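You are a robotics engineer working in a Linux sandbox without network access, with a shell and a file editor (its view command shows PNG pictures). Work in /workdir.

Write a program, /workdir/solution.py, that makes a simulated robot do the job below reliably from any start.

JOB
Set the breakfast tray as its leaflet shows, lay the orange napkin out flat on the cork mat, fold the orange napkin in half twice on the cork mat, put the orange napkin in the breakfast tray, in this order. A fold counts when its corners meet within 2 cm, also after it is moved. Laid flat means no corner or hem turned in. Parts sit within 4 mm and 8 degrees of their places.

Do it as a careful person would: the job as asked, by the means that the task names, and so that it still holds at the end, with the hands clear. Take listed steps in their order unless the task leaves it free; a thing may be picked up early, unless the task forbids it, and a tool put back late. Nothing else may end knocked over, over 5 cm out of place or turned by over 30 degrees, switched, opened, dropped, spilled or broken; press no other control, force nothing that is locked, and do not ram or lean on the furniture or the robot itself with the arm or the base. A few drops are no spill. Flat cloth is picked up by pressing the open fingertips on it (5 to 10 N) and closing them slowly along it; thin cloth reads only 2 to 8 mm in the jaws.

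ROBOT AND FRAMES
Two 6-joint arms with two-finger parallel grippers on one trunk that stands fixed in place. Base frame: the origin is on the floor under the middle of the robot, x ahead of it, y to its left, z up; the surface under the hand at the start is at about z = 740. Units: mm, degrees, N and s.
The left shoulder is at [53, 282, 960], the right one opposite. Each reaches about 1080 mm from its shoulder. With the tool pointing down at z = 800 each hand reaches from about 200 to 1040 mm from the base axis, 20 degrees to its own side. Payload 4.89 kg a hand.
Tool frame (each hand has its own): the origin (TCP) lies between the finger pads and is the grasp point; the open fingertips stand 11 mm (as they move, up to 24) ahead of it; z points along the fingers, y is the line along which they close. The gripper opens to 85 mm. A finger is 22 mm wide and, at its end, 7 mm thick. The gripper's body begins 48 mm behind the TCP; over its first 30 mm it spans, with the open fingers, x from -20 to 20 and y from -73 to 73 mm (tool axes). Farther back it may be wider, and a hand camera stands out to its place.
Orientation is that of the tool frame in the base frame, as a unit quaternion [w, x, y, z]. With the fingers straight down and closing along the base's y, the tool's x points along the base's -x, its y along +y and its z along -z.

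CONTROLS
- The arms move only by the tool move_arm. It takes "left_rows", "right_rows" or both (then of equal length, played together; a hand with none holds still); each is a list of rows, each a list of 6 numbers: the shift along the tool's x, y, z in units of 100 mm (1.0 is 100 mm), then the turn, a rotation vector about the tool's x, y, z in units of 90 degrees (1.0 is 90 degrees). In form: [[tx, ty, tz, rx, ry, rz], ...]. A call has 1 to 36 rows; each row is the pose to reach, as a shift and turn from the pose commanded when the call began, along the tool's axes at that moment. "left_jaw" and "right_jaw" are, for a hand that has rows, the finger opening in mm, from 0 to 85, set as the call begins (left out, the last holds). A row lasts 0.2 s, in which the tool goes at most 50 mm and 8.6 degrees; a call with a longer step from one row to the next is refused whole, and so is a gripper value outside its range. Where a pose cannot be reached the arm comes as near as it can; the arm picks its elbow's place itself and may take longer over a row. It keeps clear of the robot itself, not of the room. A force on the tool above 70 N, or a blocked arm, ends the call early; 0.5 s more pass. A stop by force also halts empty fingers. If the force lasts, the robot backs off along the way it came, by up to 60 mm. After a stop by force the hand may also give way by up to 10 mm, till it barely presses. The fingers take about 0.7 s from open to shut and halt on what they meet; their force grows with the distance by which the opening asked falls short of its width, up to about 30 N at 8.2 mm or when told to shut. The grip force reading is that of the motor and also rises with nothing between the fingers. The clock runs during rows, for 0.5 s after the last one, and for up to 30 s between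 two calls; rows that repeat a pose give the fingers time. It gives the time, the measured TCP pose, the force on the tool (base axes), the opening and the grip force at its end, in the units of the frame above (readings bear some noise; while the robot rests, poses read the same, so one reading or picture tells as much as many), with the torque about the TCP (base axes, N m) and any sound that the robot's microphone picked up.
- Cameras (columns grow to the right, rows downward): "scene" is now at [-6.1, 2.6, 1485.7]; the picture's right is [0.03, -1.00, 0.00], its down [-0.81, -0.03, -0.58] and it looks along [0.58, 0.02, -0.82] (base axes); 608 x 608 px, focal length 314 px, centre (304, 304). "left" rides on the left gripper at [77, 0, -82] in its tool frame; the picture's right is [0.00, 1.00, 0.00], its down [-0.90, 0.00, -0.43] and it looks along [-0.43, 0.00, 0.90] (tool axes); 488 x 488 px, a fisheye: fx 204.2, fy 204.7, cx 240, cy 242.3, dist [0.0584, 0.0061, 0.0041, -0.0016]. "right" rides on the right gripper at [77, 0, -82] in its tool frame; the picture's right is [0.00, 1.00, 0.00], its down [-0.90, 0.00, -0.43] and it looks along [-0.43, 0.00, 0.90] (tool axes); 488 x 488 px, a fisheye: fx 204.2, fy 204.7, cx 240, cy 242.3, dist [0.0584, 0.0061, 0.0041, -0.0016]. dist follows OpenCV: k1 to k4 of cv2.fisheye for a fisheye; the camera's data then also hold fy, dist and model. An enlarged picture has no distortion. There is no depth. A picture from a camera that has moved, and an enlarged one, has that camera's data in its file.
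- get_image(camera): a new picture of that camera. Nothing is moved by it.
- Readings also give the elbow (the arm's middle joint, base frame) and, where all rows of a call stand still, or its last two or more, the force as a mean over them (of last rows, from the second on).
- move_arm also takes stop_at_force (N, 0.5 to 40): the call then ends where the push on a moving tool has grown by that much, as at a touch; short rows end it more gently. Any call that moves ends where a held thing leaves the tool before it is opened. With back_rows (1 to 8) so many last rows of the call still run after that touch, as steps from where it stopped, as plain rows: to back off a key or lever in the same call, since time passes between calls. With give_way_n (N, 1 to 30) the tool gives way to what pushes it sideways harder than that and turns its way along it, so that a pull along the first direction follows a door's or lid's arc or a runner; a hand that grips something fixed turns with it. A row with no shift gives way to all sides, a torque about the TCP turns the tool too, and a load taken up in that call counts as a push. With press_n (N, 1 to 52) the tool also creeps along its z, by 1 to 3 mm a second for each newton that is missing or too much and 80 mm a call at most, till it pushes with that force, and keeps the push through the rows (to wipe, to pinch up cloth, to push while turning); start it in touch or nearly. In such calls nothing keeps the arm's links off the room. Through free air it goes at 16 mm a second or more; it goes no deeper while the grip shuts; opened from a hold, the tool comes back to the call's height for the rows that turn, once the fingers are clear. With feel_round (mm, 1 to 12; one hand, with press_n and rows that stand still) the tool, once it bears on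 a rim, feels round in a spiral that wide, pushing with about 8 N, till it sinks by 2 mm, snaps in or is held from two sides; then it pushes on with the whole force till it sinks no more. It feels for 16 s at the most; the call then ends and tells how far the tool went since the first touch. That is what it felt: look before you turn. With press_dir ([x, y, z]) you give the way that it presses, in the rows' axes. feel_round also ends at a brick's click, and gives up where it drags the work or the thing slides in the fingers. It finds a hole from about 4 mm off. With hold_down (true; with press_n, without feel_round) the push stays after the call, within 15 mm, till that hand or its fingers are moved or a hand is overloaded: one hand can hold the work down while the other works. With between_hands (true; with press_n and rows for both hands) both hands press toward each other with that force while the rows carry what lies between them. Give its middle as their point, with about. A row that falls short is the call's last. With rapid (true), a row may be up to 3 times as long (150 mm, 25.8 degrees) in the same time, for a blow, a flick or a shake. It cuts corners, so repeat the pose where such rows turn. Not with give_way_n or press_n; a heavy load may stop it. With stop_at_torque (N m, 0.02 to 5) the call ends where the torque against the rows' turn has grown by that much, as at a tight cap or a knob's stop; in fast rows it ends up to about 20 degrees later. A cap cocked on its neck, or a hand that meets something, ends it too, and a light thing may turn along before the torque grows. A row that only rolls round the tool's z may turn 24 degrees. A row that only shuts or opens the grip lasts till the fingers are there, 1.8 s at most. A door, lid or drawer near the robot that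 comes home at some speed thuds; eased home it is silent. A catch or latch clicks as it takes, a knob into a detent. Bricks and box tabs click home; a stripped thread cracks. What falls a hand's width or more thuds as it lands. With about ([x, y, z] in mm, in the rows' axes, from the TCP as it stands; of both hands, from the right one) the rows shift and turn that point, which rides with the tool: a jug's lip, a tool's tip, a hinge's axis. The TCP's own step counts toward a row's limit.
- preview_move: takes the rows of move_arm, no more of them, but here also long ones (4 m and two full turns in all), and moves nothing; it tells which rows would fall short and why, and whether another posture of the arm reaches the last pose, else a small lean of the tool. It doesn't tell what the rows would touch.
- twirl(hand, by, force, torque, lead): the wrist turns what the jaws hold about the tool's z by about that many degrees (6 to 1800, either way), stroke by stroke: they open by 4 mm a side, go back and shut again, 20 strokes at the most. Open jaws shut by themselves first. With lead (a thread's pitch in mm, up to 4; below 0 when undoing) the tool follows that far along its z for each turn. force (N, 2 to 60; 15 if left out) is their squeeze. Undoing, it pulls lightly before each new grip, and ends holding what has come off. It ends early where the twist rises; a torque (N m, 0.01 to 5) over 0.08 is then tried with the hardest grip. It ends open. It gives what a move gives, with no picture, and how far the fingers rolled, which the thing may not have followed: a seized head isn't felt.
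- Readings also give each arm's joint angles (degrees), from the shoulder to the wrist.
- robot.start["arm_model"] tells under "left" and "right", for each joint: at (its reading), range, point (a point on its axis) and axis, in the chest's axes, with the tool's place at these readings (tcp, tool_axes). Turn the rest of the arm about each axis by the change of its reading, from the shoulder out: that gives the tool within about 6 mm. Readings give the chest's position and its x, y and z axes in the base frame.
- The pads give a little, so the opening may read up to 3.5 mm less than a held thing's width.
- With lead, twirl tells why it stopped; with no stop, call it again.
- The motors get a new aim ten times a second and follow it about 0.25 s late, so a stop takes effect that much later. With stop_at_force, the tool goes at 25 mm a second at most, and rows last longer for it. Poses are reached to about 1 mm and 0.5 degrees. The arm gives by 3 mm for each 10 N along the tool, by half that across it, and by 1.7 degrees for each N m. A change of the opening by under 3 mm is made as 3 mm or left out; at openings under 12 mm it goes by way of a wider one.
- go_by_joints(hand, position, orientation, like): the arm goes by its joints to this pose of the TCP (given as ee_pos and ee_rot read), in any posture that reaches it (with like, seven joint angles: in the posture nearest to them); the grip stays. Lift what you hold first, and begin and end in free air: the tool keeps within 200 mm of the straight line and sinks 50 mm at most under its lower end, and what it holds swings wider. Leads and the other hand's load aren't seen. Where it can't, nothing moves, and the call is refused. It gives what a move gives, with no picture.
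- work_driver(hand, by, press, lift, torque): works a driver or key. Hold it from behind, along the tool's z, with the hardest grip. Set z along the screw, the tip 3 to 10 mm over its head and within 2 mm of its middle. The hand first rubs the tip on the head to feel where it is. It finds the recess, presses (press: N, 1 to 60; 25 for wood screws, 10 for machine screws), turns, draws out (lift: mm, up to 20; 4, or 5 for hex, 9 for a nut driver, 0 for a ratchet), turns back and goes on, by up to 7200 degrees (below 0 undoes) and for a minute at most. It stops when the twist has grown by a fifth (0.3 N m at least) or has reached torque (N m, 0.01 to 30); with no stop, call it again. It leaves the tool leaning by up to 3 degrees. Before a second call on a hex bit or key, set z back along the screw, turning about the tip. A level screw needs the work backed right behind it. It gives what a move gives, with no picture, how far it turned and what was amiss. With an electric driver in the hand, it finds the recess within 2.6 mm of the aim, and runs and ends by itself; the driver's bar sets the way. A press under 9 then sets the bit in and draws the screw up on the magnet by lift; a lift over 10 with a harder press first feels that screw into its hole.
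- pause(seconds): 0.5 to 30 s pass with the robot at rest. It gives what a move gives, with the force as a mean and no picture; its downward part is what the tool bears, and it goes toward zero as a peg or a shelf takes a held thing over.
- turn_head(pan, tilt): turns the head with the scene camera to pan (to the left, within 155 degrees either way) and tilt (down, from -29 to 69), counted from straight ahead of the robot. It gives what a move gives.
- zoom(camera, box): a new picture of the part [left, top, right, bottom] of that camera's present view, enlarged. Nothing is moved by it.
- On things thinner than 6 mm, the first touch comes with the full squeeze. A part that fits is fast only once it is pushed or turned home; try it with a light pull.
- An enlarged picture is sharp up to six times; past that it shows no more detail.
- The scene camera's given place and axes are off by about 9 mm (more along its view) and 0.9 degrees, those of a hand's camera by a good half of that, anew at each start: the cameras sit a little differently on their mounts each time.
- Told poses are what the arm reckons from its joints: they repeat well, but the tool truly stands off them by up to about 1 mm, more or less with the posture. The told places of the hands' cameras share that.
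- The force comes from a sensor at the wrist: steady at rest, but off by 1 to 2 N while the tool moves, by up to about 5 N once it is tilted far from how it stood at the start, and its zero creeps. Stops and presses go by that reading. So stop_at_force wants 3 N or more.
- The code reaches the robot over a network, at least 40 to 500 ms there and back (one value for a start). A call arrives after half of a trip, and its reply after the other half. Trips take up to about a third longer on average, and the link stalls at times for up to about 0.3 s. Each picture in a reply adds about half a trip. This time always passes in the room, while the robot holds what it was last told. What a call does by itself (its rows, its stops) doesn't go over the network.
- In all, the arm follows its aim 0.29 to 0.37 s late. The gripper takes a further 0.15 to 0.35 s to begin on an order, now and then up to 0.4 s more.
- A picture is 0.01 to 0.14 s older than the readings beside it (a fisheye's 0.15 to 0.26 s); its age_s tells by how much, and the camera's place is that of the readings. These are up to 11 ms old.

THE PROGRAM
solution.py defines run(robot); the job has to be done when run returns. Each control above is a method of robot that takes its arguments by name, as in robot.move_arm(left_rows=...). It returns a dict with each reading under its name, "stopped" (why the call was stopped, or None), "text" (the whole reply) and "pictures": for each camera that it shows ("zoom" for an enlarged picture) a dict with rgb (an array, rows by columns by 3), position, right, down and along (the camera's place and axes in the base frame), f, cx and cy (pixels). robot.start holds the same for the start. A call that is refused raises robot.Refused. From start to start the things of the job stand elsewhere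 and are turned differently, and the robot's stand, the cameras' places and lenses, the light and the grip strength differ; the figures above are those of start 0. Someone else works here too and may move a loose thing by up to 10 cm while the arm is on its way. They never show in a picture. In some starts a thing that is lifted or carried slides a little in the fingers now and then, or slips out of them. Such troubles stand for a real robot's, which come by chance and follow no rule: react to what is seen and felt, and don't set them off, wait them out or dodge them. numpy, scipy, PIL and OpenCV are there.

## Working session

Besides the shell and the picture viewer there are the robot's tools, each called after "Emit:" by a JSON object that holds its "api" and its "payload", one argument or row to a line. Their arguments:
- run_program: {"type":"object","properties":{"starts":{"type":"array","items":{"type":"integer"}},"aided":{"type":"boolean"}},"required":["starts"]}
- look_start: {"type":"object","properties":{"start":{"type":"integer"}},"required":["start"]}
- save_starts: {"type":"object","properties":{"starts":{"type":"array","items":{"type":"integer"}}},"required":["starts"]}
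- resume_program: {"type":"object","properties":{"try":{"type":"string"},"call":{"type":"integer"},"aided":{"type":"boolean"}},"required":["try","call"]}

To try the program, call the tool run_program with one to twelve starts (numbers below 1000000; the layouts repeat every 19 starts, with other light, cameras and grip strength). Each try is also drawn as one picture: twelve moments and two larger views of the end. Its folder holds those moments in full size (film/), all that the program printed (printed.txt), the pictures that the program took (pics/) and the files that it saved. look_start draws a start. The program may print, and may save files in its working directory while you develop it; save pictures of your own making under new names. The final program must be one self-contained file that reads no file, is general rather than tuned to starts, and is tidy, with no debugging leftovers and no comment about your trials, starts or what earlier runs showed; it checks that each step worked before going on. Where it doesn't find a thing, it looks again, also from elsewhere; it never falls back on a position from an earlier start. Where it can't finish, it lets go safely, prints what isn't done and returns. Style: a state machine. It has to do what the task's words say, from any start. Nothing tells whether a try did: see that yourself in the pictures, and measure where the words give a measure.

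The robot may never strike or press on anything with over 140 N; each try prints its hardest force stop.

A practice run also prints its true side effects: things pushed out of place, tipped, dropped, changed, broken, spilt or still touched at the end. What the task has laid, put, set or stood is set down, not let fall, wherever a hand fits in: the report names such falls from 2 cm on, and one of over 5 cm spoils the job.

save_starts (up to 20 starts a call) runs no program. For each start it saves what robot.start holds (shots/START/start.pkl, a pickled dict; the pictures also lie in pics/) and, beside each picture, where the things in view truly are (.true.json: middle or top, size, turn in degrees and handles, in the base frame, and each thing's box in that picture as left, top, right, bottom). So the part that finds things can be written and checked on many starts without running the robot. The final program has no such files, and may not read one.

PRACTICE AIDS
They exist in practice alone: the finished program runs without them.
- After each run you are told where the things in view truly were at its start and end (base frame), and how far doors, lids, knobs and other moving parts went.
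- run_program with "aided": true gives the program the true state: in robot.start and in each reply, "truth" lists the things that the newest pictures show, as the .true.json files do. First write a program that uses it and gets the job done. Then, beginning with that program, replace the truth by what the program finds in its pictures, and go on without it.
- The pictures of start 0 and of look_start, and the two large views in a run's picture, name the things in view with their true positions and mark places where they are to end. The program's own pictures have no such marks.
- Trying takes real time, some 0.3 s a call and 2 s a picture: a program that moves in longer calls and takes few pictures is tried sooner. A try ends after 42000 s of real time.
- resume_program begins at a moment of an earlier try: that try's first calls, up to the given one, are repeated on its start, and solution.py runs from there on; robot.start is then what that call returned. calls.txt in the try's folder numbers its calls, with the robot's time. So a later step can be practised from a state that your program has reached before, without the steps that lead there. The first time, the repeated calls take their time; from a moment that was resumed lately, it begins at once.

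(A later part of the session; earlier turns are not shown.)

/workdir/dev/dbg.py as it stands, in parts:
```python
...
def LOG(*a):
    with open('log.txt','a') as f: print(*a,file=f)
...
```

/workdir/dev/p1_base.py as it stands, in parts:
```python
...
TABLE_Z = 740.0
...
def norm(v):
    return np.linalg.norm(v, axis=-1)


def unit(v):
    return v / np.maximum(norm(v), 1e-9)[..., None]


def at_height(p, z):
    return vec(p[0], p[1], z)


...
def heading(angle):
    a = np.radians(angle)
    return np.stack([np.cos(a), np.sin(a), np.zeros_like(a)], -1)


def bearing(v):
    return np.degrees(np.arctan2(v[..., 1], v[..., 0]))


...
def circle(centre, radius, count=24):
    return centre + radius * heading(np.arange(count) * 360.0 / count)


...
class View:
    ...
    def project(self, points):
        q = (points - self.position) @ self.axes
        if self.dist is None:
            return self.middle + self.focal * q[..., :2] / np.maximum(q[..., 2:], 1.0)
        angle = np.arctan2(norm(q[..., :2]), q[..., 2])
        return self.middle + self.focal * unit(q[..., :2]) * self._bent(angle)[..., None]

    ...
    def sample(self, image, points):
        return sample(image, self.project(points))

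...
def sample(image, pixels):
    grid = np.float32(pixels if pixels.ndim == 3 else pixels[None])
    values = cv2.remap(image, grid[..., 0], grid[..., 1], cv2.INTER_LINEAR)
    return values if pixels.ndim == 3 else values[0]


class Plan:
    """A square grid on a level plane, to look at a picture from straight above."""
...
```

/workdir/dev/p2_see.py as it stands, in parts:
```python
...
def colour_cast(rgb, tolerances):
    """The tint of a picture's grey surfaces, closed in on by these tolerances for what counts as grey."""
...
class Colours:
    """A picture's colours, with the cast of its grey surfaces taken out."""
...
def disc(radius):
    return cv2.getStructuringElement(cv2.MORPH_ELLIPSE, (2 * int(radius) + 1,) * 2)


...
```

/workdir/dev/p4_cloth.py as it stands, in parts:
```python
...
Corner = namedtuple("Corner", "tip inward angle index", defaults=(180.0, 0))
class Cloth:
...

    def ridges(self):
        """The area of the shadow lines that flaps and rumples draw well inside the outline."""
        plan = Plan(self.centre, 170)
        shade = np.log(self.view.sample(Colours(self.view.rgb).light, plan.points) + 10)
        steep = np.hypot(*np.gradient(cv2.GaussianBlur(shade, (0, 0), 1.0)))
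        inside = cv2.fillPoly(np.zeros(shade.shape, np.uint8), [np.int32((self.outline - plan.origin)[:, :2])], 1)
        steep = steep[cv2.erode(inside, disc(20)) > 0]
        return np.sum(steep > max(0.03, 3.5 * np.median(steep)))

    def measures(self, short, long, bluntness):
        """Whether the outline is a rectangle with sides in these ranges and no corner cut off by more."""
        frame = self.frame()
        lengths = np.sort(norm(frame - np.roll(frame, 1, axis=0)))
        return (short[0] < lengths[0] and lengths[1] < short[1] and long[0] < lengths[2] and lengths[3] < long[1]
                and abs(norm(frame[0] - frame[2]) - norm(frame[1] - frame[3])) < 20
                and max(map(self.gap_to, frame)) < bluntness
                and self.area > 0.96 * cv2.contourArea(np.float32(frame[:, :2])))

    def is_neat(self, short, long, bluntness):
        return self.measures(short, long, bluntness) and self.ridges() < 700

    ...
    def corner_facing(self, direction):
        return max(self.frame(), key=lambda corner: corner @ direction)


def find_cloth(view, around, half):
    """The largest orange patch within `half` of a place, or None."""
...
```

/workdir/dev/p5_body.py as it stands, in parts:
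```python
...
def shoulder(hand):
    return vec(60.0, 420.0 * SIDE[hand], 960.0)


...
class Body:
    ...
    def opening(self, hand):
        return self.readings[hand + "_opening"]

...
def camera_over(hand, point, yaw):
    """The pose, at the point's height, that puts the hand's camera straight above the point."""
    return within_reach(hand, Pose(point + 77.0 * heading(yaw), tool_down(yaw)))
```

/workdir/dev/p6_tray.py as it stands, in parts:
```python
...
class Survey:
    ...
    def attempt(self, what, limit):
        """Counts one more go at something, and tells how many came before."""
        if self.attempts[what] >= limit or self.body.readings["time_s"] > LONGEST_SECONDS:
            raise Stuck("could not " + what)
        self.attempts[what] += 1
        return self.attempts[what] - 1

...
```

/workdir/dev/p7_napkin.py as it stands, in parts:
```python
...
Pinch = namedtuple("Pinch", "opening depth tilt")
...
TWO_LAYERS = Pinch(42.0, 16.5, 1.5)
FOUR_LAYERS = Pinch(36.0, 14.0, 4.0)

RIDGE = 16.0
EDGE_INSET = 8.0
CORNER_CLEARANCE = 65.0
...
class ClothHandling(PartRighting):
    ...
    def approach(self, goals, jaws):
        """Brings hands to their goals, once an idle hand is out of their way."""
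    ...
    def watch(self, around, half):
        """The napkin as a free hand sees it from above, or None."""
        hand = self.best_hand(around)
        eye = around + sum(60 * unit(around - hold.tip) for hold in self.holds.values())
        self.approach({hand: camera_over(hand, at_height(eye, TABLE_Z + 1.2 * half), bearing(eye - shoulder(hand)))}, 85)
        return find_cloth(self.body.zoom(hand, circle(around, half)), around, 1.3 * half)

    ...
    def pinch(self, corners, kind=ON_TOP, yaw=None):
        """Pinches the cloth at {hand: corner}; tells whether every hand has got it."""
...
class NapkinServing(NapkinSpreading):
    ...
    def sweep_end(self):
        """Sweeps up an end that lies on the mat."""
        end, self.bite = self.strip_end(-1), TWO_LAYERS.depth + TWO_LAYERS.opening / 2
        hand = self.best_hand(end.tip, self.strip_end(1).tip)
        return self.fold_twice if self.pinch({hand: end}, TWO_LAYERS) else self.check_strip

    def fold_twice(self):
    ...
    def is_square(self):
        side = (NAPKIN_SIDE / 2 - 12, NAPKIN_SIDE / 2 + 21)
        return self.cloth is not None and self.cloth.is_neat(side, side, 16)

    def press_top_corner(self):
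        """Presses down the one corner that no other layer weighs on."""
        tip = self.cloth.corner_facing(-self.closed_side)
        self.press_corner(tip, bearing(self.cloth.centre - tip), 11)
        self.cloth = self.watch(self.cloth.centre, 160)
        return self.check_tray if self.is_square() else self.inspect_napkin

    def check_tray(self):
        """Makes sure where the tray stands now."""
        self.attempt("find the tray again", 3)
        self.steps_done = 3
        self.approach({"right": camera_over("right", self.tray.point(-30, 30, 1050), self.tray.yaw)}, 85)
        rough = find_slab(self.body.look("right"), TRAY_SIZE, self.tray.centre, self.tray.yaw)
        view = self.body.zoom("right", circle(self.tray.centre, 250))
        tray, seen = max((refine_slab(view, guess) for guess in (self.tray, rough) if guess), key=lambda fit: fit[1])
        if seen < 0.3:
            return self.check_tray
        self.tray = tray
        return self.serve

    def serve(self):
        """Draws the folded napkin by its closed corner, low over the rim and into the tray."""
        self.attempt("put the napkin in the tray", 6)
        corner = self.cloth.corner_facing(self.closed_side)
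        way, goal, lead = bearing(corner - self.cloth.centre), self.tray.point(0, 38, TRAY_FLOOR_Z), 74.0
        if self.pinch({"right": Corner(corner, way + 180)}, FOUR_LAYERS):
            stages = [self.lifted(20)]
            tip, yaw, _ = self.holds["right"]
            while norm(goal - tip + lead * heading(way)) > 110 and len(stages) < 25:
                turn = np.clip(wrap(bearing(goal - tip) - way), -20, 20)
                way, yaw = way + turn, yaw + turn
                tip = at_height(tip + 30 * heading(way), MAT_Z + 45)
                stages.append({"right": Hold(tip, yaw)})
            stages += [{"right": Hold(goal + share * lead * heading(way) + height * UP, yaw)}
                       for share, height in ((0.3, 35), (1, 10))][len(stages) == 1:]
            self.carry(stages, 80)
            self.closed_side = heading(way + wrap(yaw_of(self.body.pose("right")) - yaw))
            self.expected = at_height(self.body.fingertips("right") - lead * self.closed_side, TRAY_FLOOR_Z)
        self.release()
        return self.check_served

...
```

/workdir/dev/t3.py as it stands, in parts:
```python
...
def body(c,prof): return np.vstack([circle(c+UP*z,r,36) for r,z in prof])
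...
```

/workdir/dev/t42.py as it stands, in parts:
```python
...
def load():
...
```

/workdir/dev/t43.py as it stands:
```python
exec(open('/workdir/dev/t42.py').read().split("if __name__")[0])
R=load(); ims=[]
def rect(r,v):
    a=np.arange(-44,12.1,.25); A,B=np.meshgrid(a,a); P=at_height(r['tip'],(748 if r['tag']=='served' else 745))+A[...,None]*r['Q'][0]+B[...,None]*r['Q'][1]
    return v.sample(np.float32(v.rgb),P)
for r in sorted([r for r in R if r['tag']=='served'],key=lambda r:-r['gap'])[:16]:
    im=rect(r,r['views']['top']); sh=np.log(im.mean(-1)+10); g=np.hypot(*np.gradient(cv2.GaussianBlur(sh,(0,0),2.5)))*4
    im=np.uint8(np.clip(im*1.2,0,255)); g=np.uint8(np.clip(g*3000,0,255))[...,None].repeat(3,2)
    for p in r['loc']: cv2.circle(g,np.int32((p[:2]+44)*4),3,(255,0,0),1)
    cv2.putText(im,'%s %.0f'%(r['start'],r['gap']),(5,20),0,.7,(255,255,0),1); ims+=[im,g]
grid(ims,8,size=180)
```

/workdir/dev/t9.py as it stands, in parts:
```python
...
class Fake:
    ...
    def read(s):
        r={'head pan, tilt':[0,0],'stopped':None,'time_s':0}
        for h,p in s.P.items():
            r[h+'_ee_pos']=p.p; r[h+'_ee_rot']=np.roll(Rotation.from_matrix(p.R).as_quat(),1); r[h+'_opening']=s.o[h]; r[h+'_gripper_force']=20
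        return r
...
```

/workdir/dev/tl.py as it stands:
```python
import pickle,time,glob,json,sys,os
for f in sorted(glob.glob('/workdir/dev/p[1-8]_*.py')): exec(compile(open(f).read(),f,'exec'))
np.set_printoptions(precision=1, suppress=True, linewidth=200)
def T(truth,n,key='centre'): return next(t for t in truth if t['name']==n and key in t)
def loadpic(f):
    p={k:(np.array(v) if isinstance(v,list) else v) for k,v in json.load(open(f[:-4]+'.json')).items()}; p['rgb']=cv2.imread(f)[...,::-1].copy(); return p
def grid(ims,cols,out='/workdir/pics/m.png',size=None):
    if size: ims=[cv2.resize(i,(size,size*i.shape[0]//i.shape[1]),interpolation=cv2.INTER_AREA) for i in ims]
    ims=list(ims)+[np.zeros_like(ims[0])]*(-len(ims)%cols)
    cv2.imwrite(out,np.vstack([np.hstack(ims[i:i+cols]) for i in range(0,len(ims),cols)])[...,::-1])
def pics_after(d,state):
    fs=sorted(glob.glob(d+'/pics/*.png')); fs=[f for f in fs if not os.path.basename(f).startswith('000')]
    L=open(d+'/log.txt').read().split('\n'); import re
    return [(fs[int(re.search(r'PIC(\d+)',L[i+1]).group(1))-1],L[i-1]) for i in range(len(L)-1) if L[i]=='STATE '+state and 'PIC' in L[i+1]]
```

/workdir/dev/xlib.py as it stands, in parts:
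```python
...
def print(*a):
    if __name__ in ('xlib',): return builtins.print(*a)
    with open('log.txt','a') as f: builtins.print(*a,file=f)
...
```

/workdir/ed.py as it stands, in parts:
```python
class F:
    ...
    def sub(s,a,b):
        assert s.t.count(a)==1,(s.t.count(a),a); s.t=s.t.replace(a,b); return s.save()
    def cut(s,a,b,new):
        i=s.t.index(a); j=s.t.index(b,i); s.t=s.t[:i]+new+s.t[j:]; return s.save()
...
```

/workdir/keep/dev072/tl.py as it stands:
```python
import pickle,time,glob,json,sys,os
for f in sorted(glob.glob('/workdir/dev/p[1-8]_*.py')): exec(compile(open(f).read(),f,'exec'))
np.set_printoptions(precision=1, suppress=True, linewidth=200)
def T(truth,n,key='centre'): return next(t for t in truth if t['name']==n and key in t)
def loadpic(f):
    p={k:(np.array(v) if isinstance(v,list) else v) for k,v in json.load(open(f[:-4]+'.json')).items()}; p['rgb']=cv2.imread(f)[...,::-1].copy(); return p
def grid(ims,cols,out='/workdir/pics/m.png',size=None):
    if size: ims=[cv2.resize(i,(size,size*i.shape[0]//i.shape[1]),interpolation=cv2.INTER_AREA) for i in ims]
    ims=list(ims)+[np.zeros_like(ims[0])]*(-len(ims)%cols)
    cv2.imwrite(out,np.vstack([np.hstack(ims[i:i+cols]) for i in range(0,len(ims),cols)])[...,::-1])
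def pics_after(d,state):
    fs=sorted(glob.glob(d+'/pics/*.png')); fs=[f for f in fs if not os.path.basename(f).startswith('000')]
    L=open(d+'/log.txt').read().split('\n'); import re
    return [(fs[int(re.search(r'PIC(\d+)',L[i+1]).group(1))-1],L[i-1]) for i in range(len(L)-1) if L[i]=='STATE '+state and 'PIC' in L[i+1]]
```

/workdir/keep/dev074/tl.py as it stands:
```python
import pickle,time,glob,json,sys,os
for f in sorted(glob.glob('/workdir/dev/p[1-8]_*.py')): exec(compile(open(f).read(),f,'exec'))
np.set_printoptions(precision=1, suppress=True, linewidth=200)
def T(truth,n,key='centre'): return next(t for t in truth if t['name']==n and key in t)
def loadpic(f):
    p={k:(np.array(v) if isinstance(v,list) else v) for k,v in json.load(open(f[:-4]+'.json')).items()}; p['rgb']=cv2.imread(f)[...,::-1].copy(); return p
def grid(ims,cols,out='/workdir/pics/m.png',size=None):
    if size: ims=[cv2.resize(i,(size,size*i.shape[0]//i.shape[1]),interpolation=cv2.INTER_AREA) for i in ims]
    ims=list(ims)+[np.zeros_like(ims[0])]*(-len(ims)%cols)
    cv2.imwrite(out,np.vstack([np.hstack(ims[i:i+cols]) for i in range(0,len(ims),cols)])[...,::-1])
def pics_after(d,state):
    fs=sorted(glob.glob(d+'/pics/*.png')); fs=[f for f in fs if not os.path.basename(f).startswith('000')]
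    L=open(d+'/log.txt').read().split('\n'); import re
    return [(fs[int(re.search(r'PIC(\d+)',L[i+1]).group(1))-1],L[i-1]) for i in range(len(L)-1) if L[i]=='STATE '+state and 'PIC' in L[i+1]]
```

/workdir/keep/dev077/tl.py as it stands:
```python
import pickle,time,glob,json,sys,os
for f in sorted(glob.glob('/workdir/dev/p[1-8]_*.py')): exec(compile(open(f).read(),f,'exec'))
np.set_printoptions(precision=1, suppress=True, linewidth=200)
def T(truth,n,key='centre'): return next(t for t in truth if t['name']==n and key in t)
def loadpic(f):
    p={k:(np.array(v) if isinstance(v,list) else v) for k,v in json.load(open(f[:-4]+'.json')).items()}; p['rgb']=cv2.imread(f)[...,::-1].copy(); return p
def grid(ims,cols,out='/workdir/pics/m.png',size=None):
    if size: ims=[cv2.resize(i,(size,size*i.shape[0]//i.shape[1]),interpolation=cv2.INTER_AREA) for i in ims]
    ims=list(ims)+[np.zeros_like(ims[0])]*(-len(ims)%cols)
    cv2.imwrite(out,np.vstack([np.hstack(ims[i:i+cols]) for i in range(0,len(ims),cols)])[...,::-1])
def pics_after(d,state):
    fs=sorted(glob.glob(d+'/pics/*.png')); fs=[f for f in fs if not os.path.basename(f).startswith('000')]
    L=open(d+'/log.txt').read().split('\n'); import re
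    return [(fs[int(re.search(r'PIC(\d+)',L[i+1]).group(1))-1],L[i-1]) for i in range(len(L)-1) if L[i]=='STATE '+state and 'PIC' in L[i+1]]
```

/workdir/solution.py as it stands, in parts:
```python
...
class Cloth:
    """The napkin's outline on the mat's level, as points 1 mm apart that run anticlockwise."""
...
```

```bash
cd /workdir && python3 dev/t43.py && python3 dev/t42.py | cut -c1-170 >/tmp/o.txt; python3 dev/t43.py; cat /tmp/o.txt; grep -n "def grid" -A8 dev/tl.py
```

```text
209 p  6 (-1 -9 1) (1 -10 1) (-1 -5 3) (-3 -11 4) | 209 s 14 (0 -1 1) (-1 -2 2) (-5 -6 3) (-8 -12 4)
209 p  6 (0 -7 1) (0 -9 1) (-1 -4 5) (-1 -9 6) | 209 s 10 (0 -2 1) (-2 -4 2) (-5 -7 7) (-6 -3 7)
209 p  6 (-5 -8 1) (0 -6 2) (-1 -4 2) (-2 -8 4) | 209 s  6 (-3 -7 2) (-1 -7 3) (-1 -2 3) (-5 -3 4)
211 p 12 (-8 -8 1) (-3 -3 1) (-13 -10 2) (-7 -5 3) | 211 s  7 (-6 -3 1) (-11 -7 4) (-5 -3 6) (-6 -3 7)
211 p 14 (-6 -6 1) (-14 -9 1) (-3 -8 9) (-10 -3 10) | 211 s 10 (-3 -7 1) (-6 -8 1) (-7 -3 9) (-6 -4 10)
212 p 57 (-12 -9 1) (-6 -4 4) (-33 -54 5) (-11 -5 5) | 212 s 54 (-2 -8 1) (-27 -55 6) (-6 -5 6) (-1 -8 7)
218 p 12 (-13 -6 1) (-10 -4 2) (-3 -2 2) (-1 -6 2) | 218 s  5 (-6 -5 1) (-4 -4 2) (-2 -4 3) (-3 -3 4)
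218 p 13 (0 -14 1) (-1 -1 1) (-2 -8 1) (-5 -6 3) | 218 s 13 (0 -2 2) (-1 -1 3) (-4 -1 4) (-13 -5 5)
218 p 10 (-4 -5 1) (-4 -3 1) (-3 -6 11) (-4 -3 11) | 218 s 21 (0 0 1) (-1 -1 2) (-10 -14 12) (-9 -14 12)
219 p 17 (-12 -11 1) (-17 -10 1) (-3 -2 5) (-10 -9 5) | 219 s 11 (-6 0 1) (-10 -1 2) (0 -2 2) (-3 -7 4)
220 p  9 (-5 -6 1) (-6 -10 1) (-1 -2 2) (-8 -4 3) | 220 s 10 (-4 -11 1) (-9 -2 2) (-3 -7 2) (-3 -4 3)
220 p  6 (-4 -4 1) (-7 -8 1) (-3 -3 2) (-3 -6 3) | 220 s  6 (0 -3 1) (-3 -7 1) (-2 -2 2) (-5 -5 4)
220 p  9 (-4 -9 1) (-5 -5 1) (-3 0 2) (-3 -8 6) | 220 s  7 (-2 -5 2) (-1 -4 3) (0 0 5) (-6 -2 7)
223 p 34 (-30 -23 0) (-10 -6 1) (0 -10 3) (-5 0 5) | 223 s  9 (-3 -6 0) (-1 -4 2) (-1 0 6) (0 -3 7)
223 p 14 (-11 -10 1) (-7 -3 1) (-16 -9 1) (-3 -5 4) | 223 s  8 (-5 -8 1) (-1 -9 2) (0 -3 3) (-2 -2 6)
223 p 18 (-20 -10 1) (-15 -9 1) (-1 -10 2) (-4 -2 4) | 223 s  9 (-8 -6 0) (-5 -7 1) (-1 -1 3) (-1 -6 3)
224 p 17 (0 -5 1) (-17 -3 1) (-5 -7 9) (-4 -5 9) | 224 s 11 (-11 -4 1) (-1 -6 2) (-8 -5 9) (-5 -6 10)
224 p 10 (-8 -5 1) (-11 -5 1) (-5 -3 2) (-1 -7 3) | 224 s  4 (-4 -6 1) (-5 -7 2) (-2 -4 2) (-2 -3 3)
224 p 10 (-4 -6 1) (-6 -8 1) (-4 -2 8) (-3 -3 9) | 224 s 10 (-3 -8 1) (-4 -7 2) (-6 -4 9) (-6 -3 10)
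257 p 17 (-6 -8 1) (-6 -8 2) (-9 -8 16) (-8 -2 17) | 257 s 19 (-5 -5 2) (-1 0 2) (-8 -13 14) (-7 -12 14)
295 p 11 (-7 -9 3) (-5 -9 4) (-3 -4 5) (-7 -2 11) | 295 s 10 (-1 -5 4) (0 -8 5) (0 -3 6) (-5 -1 11)
7:def grid(ims,cols,out='/workdir/pics/m.png',size=None):
8-    if size: ims=[cv2.resize(i,(size,size*i.shape[0]//i.shape[1]),interpolation=cv2.INTER_AREA) for i in ims]
9-    ims=list(ims)+[np.zeros_like(ims[0])]*(-len(ims)%cols)
10-    cv2.imwrite(out,np.vstack([np.hstack(ims[i:i+cols]) for i in range(0,len(ims),cols)])[...,::-1])
11-def pics_after(d,state):
12-    fs=sorted(glob.glob(d+'/pics/*.png')); fs=[f for f in fs if not os.path.basename(f).startswith('000')]
13-    L=open(d+'/log.txt').read().split('\n'); import re
14-    return [(fs[int(re.search(r'PIC(\d+)',L[i+1]).group(1))-1],L[i-1]) for i in range(len(L)-1) if L[i]=='STATE '+state and 'PIC' in L[i+1]]
```

View /workdir/pics/m.png

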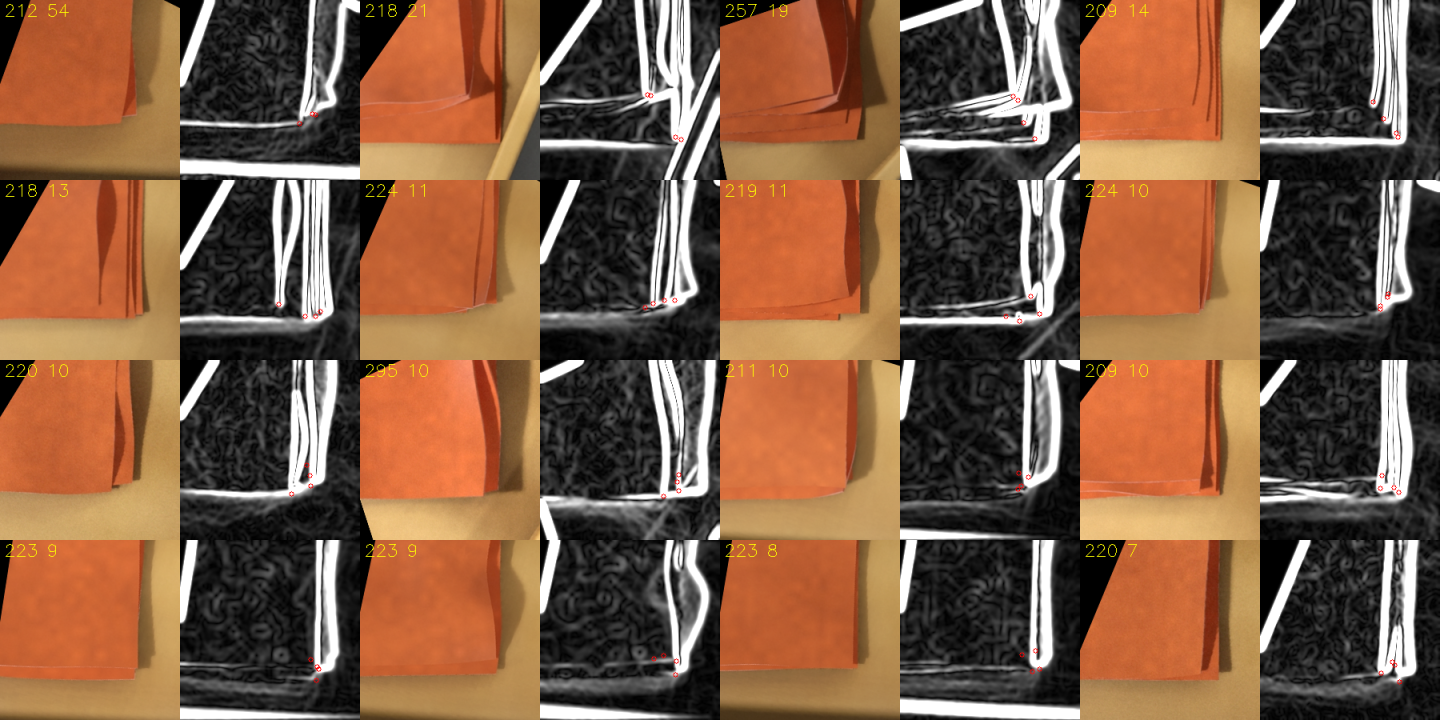

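```bash
cd /workdir && cat > /tmp/e.py <<'E'
from ed import F
F('p4_cloth.py').cut('''    def ridges(self):''','''    def measures(self''','''    def shading(self, plan):
        """How fast the brightness changes over a plan, per mm."""
        shade = np.log(self.view.sample(Colours(self.view.rgb).light, plan.points) + 10)
        return np.hypot(*np.gradient(cv2.GaussianBlur(shade, (0, 0), plan.step ** -0.67), plan.step))

    def ridges(self):
        """The area of the shadow lines that flaps and rumples draw well inside the outline."""
        plan = Plan(self.centre, 170)
        inside = cv2.fillPoly(np.zeros(plan.points.shape[:2], np.uint8), [np.int32((self.outline - plan.origin)[:, :2])], 1)
        steep = self.shading(plan)[cv2.erode(inside, disc(20)) > 0]
        return np.sum(steep > max(0.03, 3.5 * np.median(steep)))

    def fanning(self, outward):
        """How far the smooth top layer stays behind the outermost one, at the corner that faces `outward`."""
        tip = self.outline[np.argmax(self.outline @ outward)]
        plan = Plan(tip - 18 * outward, 24, 0.25)
        steep, inner = self.shading(plan), norm(plan.points - tip + 33 * outward) < 8
        smooth = cv2.morphologyEx(np.uint8(steep < max(0.014, 3.5 * np.median(steep[inner]))), cv2.MORPH_OPEN, disc(8))
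        patches = cv2.connectedComponents(smooth)[1]
        top = plan.points[patches == np.bincount(patches[inner]).argmax()]
        return norm(tip - top[np.argmax(top @ outward)])

''')
E
sed -n 1,30p ed.py; cp dev/p4_cloth.py /tmp/p4_old.py; python3 /tmp/e.py 2>&1 || (cp /tmp/e.py ./_e.py && python3 _e.py; rm _e.py); grep -n "def measures" -B3 dev/p4_cloth.py
cat > dev/t46.py <<'E'
exec(open('/workdir/dev/t42.py').read().split("if __name__")[0])
R=load()
for r in sorted(R,key=lambda r:(r['tag'],-r['gap'])):
    if r['tag']=='folded': continue
    v=r['views']['top']; tip=at_height(r['tip'],748 if r['tag']=='served' else 745)
    c=find_cloth(v,tip,40); L=r['loc']; top=L[np.argmax(L[:,2])]; far=L[np.argmax(L[:,0]+L[:,1])]
    print(r['start'],r['tag'][0],'gap %.0f'%r['gap'],'true %.0f'%norm((top-far)[:2]),'z %.0f'%top[2],'meas %.1f'%c.fanning(heading(r['out'])))
E
python3 dev/t46.py
```

```text
class F:
    def __init__(s,n): s.n='/workdir/dev/'+n; s.t=open(s.n).read()
    def sub(s,a,b):
        assert s.t.count(a)==1,(s.t.count(a),a); s.t=s.t.replace(a,b); return s.save()
    def cut(s,a,b,new):
        i=s.t.index(a); j=s.t.index(b,i); s.t=s.t[:i]+new+s.t[j:]; return s.save()
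    def save(s): open(s.n,'w').write(s.t); return s
111-        top = plan.points[patches == np.bincount(patches[inner]).argmax()]
112-        return norm(tip - top[np.argmax(top @ outward)])
113-
114:    def measures(self, short, long, bluntness):
212 p gap 57 true 5 z 5 meas 1.0
223 p gap 34 true 0 z 5 meas 11.3
223 p gap 18 true 0 z 4 meas 7.7
257 p gap 17 true 0 z 17 meas 9.5
224 p gap 17 true 5 z 9 meas 8.7
219 p gap 17 true 0 z 5 meas 1.7
223 p gap 14 true 0 z 4 meas 2.6
211 p gap 14 true 8 z 10 meas 3.1
218 p gap 13 true 6 z 3 meas 2.3
211 p gap 12 true 4 z 3 meas 5.0
218 p gap 12 true 7 z 2 meas 5.1
295 p gap 11 true 4 z 11 meas 7.0
218 p gap 10 true 3 z 11 meas 4.4
224 p gap 10 true 0 z 3 meas 2.1
224 p gap 10 true 1 z 9 meas 2.1
220 p gap 9 true 8 z 6 meas 9.9
220 p gap 9 true 6 z 3 meas 8.7
220 p gap 6 true 3 z 3 meas 5.1
209 p gap 6 true 6 z 4 meas 7.8
209 p gap 6 true 5 z 6 meas 7.2
209 p gap 6 true 4 z 4 meas 6.4
212 s gap 54 true 0 z 7 meas 6.1
218 s gap 21 true 17 z 12 meas 20.3
257 s gap 19 true 15 z 14 meas 15.7
209 s gap 14 true 14 z 4 meas 4.6
218 s gap 13 true 12 z 5 meas 16.4
224 s gap 11 true 3 z 10 meas 9.4
219 s gap 11 true 6 z 4 meas 8.3
224 s gap 10 true 0 z 10 meas 16.2
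220 s gap 10 true 0 z 3 meas 8.5
295 s gap 10 true 5 z 11 meas 6.5
211 s gap 10 true 0 z 10 meas 16.0
209 s gap 10 true 6 z 7 meas 8.1
223 s gap 9 true 4 z 7 meas 23.9
223 s gap 9 true 4 z 3 meas 23.3
223 s gap 8 true 2 z 6 meas 23.8
220 s gap 7 true 6 z 7 meas 7.6
211 s gap 7 true 1 z 7 meas 16.6
220 s gap 6 true 5 z 4 meas 6.1
209 s gap 6 true 4 z 4 meas 4.5
218 s gap 5 true 0 z 4 meas 3.5
224 s gap 4 true 0 z 3 meas 16.1
```

```bash
cd /workdir && cat > dev/t47.py <<'E'
exec(open('/workdir/dev/t42.py').read().split("if __name__")[0])
R=load(); ims=[]
for r in sorted([r for r in R if r['tag']=='served'],key=lambda r:-r['gap']):
    v=r['views']['top']; tip=at_height(r['tip'],748)
    c=find_cloth(v,tip,40); m=c.fanning(heading(r['out']))
    if m<14: continue
    im=np.uint8(np.clip(v.rgb,0,255)).copy()
    cv2.polylines(im,[np.int32(v.project(c.outline))],True,(0,255,0),1)
    for p in v.project(np.array(r['truth'])): cv2.circle(im,np.int32(p),4,(0,255,255),1)
    cv2.putText(im,'%s %.0f %.0f'%(r['start'],r['gap'],m),(5,40),0,1.2,(255,255,0),2); ims.append(im)
    C=Colours(v.rgb); print(r['start'],colour_cast(cv2.GaussianBlur(np.float32(v.rgb),(0,0),.8),(0.22,)).round(2), np.percentile(C.hue,[10,30,50,70,90]).round())
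grid(ims,5,size=280)
E
python3 dev/t47.py; sed -n 1,13p dev/p2_see.py
```

```text
218 [1. 1. 1.] [ 18.  33.  34.  37. 206.]
257 [1. 1. 1.] [ 17.  30.  33.  35. 151.]
218 [1. 1. 1.] [19. 34. 36. 38. 68.]
224 [1. 1. 1.] [20. 33. 35. 36. 39.]
211 [1. 1. 1.] [ 20.  33.  35.  38. 177.]
223 [1. 1. 1.] [ 19.  33.  35.  38. 179.]
223 [1. 1. 1.] [ 19.  33.  35.  38. 181.]
223 [1. 1. 1.] [ 19.  33.  35.  38. 194.]
211 [1. 1. 1.] [20. 34. 36. 36. 38.]
224 [1. 1. 1.] [ 19.  33.  35.  37. 104.]
# ----------------------------------------------------- colours and outlines

def colour_cast(rgb, tolerances):
    """The tint of a picture's grey surfaces, closed in on by these tolerances for what counts as grey."""
    pixels, cast = np.float32(rgb[::2, ::2]).reshape(-1, 3), np.ones(3, np.float32)
    pixels = pixels[(pixels.max(1) > 60) & (pixels.max(1) < 245)]
    for tolerance in tolerances:
        grey = pixels[(pixels / cast).min(1) > (1 - tolerance) * (pixels / cast).max(1)]
        if len(grey) > 500:
            cast = np.median(grey / grey.mean(1, keepdims=True), axis=0)
    return cast
```

View /workdir/pics/m.png

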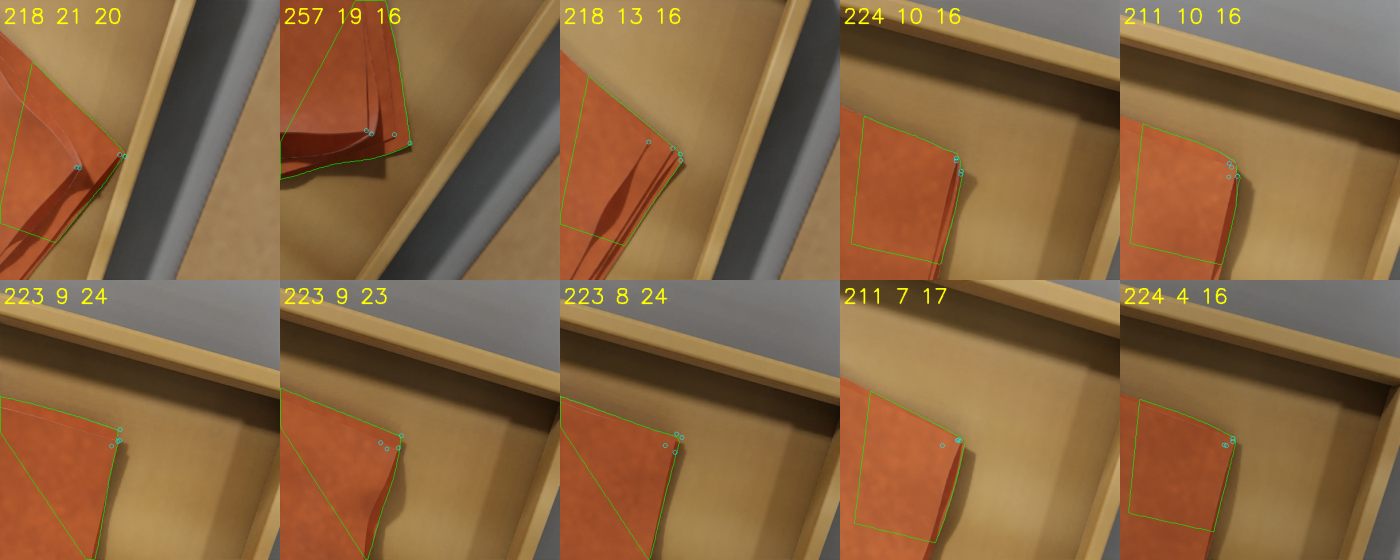

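```bash
cd /workdir && cat > _e.py <<'E'
from ed import F
F('p4_cloth.py').cut('''    def shading(self, plan):''','''    def measures(self''','''    def shading(self, plan):
        """How fast the brightness changes over a plan, per mm; and which of its cells the cloth covers."""
        shade = np.log(self.view.sample(Colours(self.view.rgb).light, plan.points) + 10)
        cells = np.int32((self.outline - plan.origin)[:, :2] / plan.step)
        return (np.hypot(*np.gradient(cv2.GaussianBlur(shade, (0, 0), plan.step ** -0.67), plan.step)),
                cv2.fillPoly(np.zeros(shade.shape, np.uint8), [cells], 1))

    def ridges(self):
        """The area of the shadow lines that flaps and rumples draw well inside the outline."""
        steep, inside = self.shading(Plan(self.centre, 170))
        steep = steep[cv2.erode(inside, disc(20)) > 0]
        return np.sum(steep > max(0.03, 3.5 * np.median(steep)))

    def fanning(self, outward):
        """How far the smooth top layer stays behind the outermost one, at the corner that faces `outward`."""
        tip = self.outline[np.argmax(self.outline @ outward)]
        plan = Plan(tip - 18 * outward, 24, 0.25)
        (steep, inside), inner = self.shading(plan), norm(plan.points - tip + 33 * outward) < 8
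        smooth = inside & (steep < max(0.014, 3.5 * np.median(steep[inner])))
        patches = cv2.connectedComponents(cv2.morphologyEx(smooth, cv2.MORPH_OPEN, disc(8)))[1]
        top = plan.points[patches == np.bincount(patches[inner]).argmax()]
        return norm(tip - top[np.argmax(top @ outward)])

''')
E
python3 _e.py; python3 dev/t46.py | awk '{printf "%s | ", $0; if (NR%3==0) print ""}'
```

```text
212 p gap 57 true 5 z 5 meas 1.0 | 223 p gap 34 true 0 z 5 meas 11.3 | 223 p gap 18 true 0 z 4 meas 7.7 | 
257 p gap 17 true 0 z 17 meas 9.5 | 224 p gap 17 true 5 z 9 meas 8.7 | 219 p gap 17 true 0 z 5 meas 1.7 | 
223 p gap 14 true 0 z 4 meas 2.6 | 211 p gap 14 true 8 z 10 meas 3.1 | 218 p gap 13 true 6 z 3 meas 2.3 | 
211 p gap 12 true 4 z 3 meas 5.0 | 218 p gap 12 true 7 z 2 meas 4.2 | 295 p gap 11 true 4 z 11 meas 7.0 | 
218 p gap 10 true 3 z 11 meas 4.4 | 224 p gap 10 true 0 z 3 meas 2.1 | 224 p gap 10 true 1 z 9 meas 2.1 | 
220 p gap 9 true 8 z 6 meas 9.9 | 220 p gap 9 true 6 z 3 meas 8.7 | 220 p gap 6 true 3 z 3 meas 5.1 | 
209 p gap 6 true 6 z 4 meas 7.8 | 209 p gap 6 true 5 z 6 meas 7.2 | 209 p gap 6 true 4 z 4 meas 6.4 | 
212 s gap 54 true 0 z 7 meas 6.1 | 218 s gap 21 true 17 z 12 meas 20.3 | 257 s gap 19 true 15 z 14 meas 15.7 | 
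209 s gap 14 true 14 z 4 meas 4.6 | 218 s gap 13 true 12 z 5 meas 16.4 | 224 s gap 11 true 3 z 10 meas 9.4 | 
219 s gap 11 true 6 z 4 meas 8.3 | 224 s gap 10 true 0 z 10 meas 3.1 | 220 s gap 10 true 0 z 3 meas 8.5 | 
295 s gap 10 true 5 z 11 meas 6.5 | 211 s gap 10 true 0 z 10 meas 3.3 | 209 s gap 10 true 6 z 7 meas 8.1 | 
223 s gap 9 true 4 z 7 meas 1.6 | 223 s gap 9 true 4 z 3 meas 5.6 | 223 s gap 8 true 2 z 6 meas 3.2 | 
220 s gap 7 true 6 z 7 meas 7.6 | 211 s gap 7 true 1 z 7 meas 2.6 | 220 s gap 6 true 5 z 4 meas 6.1 | 
209 s gap 6 true 4 z 4 meas 4.5 | 218 s gap 5 true 0 z 4 meas 3.5 | 224 s gap 4 true 0 z 3 meas 1.7 | 
```

```bash
cd /workdir && cat > _e.py <<'E'
from ed import F
f=F('p7_napkin.py')
f.sub('''FOUR_LAYERS = Pinch(36.0, 14.0, 4.0)
''','''FOUR_LAYERS = Pinch(36.0, 14.0, 4.0)
# Jaws that read less than this after a sweep have missed the lower layers.
ALL_LAYERS = 2.8
''')
f.sub('''        self.approach({hand: camera_over(hand, at_height(eye, TABLE_Z + 1.2 * half), bearing(eye - shoulder(hand)))}, 85)
''','''        eye = at_height(eye, TABLE_Z + 1.2 * max(half, 100))
        self.approach({hand: camera_over(hand, eye, bearing(eye - shoulder(hand)))}, 85)
''')
f.sub('''        return self.fold_twice if self.pinch({hand: end}, TWO_LAYERS) else self.check_strip
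''','''        caught = self.pinch({hand: end}, TWO_LAYERS) and self.body.opening(hand) > ALL_LAYERS
        return self.fold_twice if caught else self.check_strip
''')
f.sub('''        return self.cloth is not None and self.cloth.is_neat(side, side, 16)
''','''        return self.cloth is not None and self.cloth.is_neat(side, side, 16)

    def corners_meet(self):
        """Looks closely at the folded napkin's open corner."""
        tip = self.cloth.corner_facing(-self.closed_side)
        corner = self.watch(tip, 48)
        return corner is not None and corner.fanning(unit(tip - self.cloth.centre)) < 15
''')
f.sub('''        return self.check_tray if self.is_square() else self.inspect_napkin
''','''        return self.check_tray if self.is_square() and self.corners_meet() else self.inspect_napkin
''')
f.sub('''        self.attempt("put the napkin in the tray", 6)
''','''        thinnest = 0 if self.attempt("put the napkin in the tray", 12) % 3 == 2 else ALL_LAYERS - 0.5
''')
f.sub('''        if self.pinch({"right": Corner(corner, way + 180)}, FOUR_LAYERS):
''','''        if self.pinch({"right": Corner(corner, way + 180)}, FOUR_LAYERS) and self.body.opening("right") > thinnest:
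''')
f.sub('''            return self.serve
        self.steps_done = 4
''','''            return self.serve
        if not self.corners_meet():
            return self.inspect_napkin
        self.steps_done = 4
''')
E
python3 _e.py; grep -n "def attempt" -A8 dev/p6_tray.py; cat dev/e9.py; grep -n "watch(" dev/p6_tray.py; cat story cu.py; cat dev/ua.py
```

```text
28:    def attempt(self, what, limit):
29-        """Counts one more go at something, and tells how many came before."""
30-        if self.attempts[what] >= limit or self.body.readings["time_s"] > LONGEST_SECONDS:
31-            raise Stuck("could not " + what)
32-        self.attempts[what] += 1
33-        return self.attempts[what] - 1
34-
35-    def surface(self, point):
36-        tops = (rack_of(self.tray), TRAY_FLOOR_Z + RACK_DEPTH), (self.tray, TRAY_FLOOR_Z), (self.mat, MAT_Z)

_c=ClothHandling.carry
def _carry(job,st,*a,**k):
    if STATE[0]=='fold_twice':
        b=job.body; h=list(job.holds)[0]; NPIC[0]+=1; cv2.imwrite('c%02dg.jpg'%NPIC[0],np.uint8(np.clip(b.zoom(h,circle(b.fingertips(h),45)).rgb[...,::-1],0,255)))
    r=_c(job,st,*a,**k)
    if STATE[0]=='fold_twice': snap(job,list(job.holds.values())[0].tip-60*job.mat.ahead,130)
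    return r
ClothHandling.carry=_carry
def run(robot):
    spy=Spy(robot); job=NapkinServing(Body(spy))
    s=drive(job,job.find_mat,real=70*60)
    s=drive(job,s,until=('take_heap','take_edge','take_next_edge'),real=90*60)
    LOG('END',job.steps_done); print('steps',job.steps_done); job.stand_clear()
#!/bin/bash
python3 /workdir/sm.py $1 | sed 's/choose pick carry seat check/P/g; s/choose tell_salt pick carry seat check/S/g; s/choose search//g; s/lay_across!S/X/g; s/next_edge([^)]*) //g; s/ edge([^)]*)//g'
import glob,re,sys,json,pickle,numpy as np,os
for run in sys.argv[1:]:
  for d in sorted(glob.glob('runs/%s_*'%run)):
    if not os.path.exists(d+'/cal.pkl'): continue
    L=open(d+'/log.txt').read().split('\n'); st=prev=''; nap=None; out=[]
    m=pickle.load(open(d+'/cal.pkl','rb'))[1]; a=np.radians(m[2]); R=np.array([[np.cos(a),np.sin(a),0],[-np.sin(a),np.cos(a),0],[0,0,1]])
    for l in L:
        if l.startswith('STATE'): prev,st=st,l.split()[1]
        elif l.startswith('     nap'): nap=np.array(json.loads(l[9:l.rindex(']')+1]))+.5; op=l[l.rindex(']')+1:].split()[0]
        elif l.startswith('RESULT inspect') and prev in('slide_back','inspect_corners'):
            c=(nap-[m[0],m[1],744])@R.T; o=[np.argmax((c-c.mean(0))[:,:2]@v) for v in ((1,-1),(1,1),(-1,1),(-1,-1))]; c=c[o]
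            z=c[:,0]+1j*c[:,1]; S=146*np.array([1-1j,1+1j,-1+1j,-1-1j]); w=np.ones(4)
            for _ in range(20):
                zc,sc=np.average(z,weights=w),np.average(S,weights=w); r=np.sum(w*(z-zc)*np.conj(S-sc)); r/=abs(r); e=abs(z-zc-r*(S-sc)); w=1/(e**2+9)
            g=re.search(r'gaps \[(.*?)\]',l).group(1).split()
            out.append(' '.join('%d:%2d/%-2d'%(o[k],e[k],c[k,2]) for k in range(4))+' op%s v%.0f'%(op,max(map(float,g))))
        elif l.startswith('GAPS') and out: out[-1]+=' '+l[16:].strip()
        elif l.startswith('RESULT press_top') or l.startswith('RESULT check_served') or l.startswith('RESULT fold_twice'):
            D=np.linalg.norm(nap[:,None]-nap[None],axis=2).max(); out[-1]+=' >%.0f'%D
    if out: print(d[5:8],d.split('start')[1].ljust(3),'\n        '.join(out))
exec(open('/workdir/dev/tl.py').read())
import sys,os
from multiprocessing import Pool
def one(d):
    seq=[]
    for f in sorted(glob.glob(d+'/pics/*_zoom.png')):
        v=View(loadpic(f))
        if v.position[2]<930: continue
        c=v.on_plane(np.array([244.,244.]),MAT_Z); half=244/v.pixels_per_mm(MAT_Z)
        if half<130 or norm(c)>1500: continue
        cl=find_cloth(v,c,min(half*1.2,330))
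        if cl and cl.area>.12*292**2 and v.shows(cl.outline,3).all(): seq.append((f,cl.area/292**2,cl,v))
    flat=[i for i,s in enumerate(seq) if s[1]>.9]
    ims=[]
    if flat:
        i=flat[-1]; pick=[seq[i]]+seq[i+1:i+2]+seq[-2:]
        for f,a,cl,v in pick:
            p=v.project(cl.outline); lo,hi=p.min(0),p.max(0); m=(lo+hi)/2; r=max(hi-lo)/2*1.12
            M=np.array([[1,0,r-m[0]],[0,1,r-m[1]]])*S/(2*r)
            im=cv2.warpAffine(np.uint8(v.rgb)[...,::-1].copy(),M,(S,S),flags=cv2.INTER_AREA)
            cv2.putText(im,d.split('start')[1]+' '+os.path.basename(f)[:3],(2,12),0,.45,(255,255,255),1); ims.append(im)
    while len(ims)<4: ims.append(np.zeros((S,S,3),np.uint8))
    return d,' '.join('%.0f'%(100*s[1]) for s in seq),np.hstack(ims)
S=180
ds=sorted(glob.glob('/workdir/runs/%s_*'%sys.argv[1]))
with Pool(6) as p: R=p.map(one,ds)
for d,s,_ in R: print(d.split('start')[1],s)
rows=[r[2] for r in R]
if len(rows)%2: rows.append(rows[0]*0)
cv2.imwrite('/workdir/pics/m.png',np.vstack([np.hstack(rows[i:i+2]) for i in range(0,len(rows),2)]))
```

```bash
cd /workdir && cat >> dev/dbg.py <<'E'
_fn=Cloth.fanning
def _fanning(s,o):
    r=_fn(s,o); LOG('FANNING %.1f'%r); return r
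Cloth.fanning=_fanning
E
./mf && python3 -c "import ast;ast.parse(open('solution.py').read())" && python3 -m pyflakes solution.py 2>/dev/null | head
```

```text
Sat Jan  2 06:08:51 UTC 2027
```

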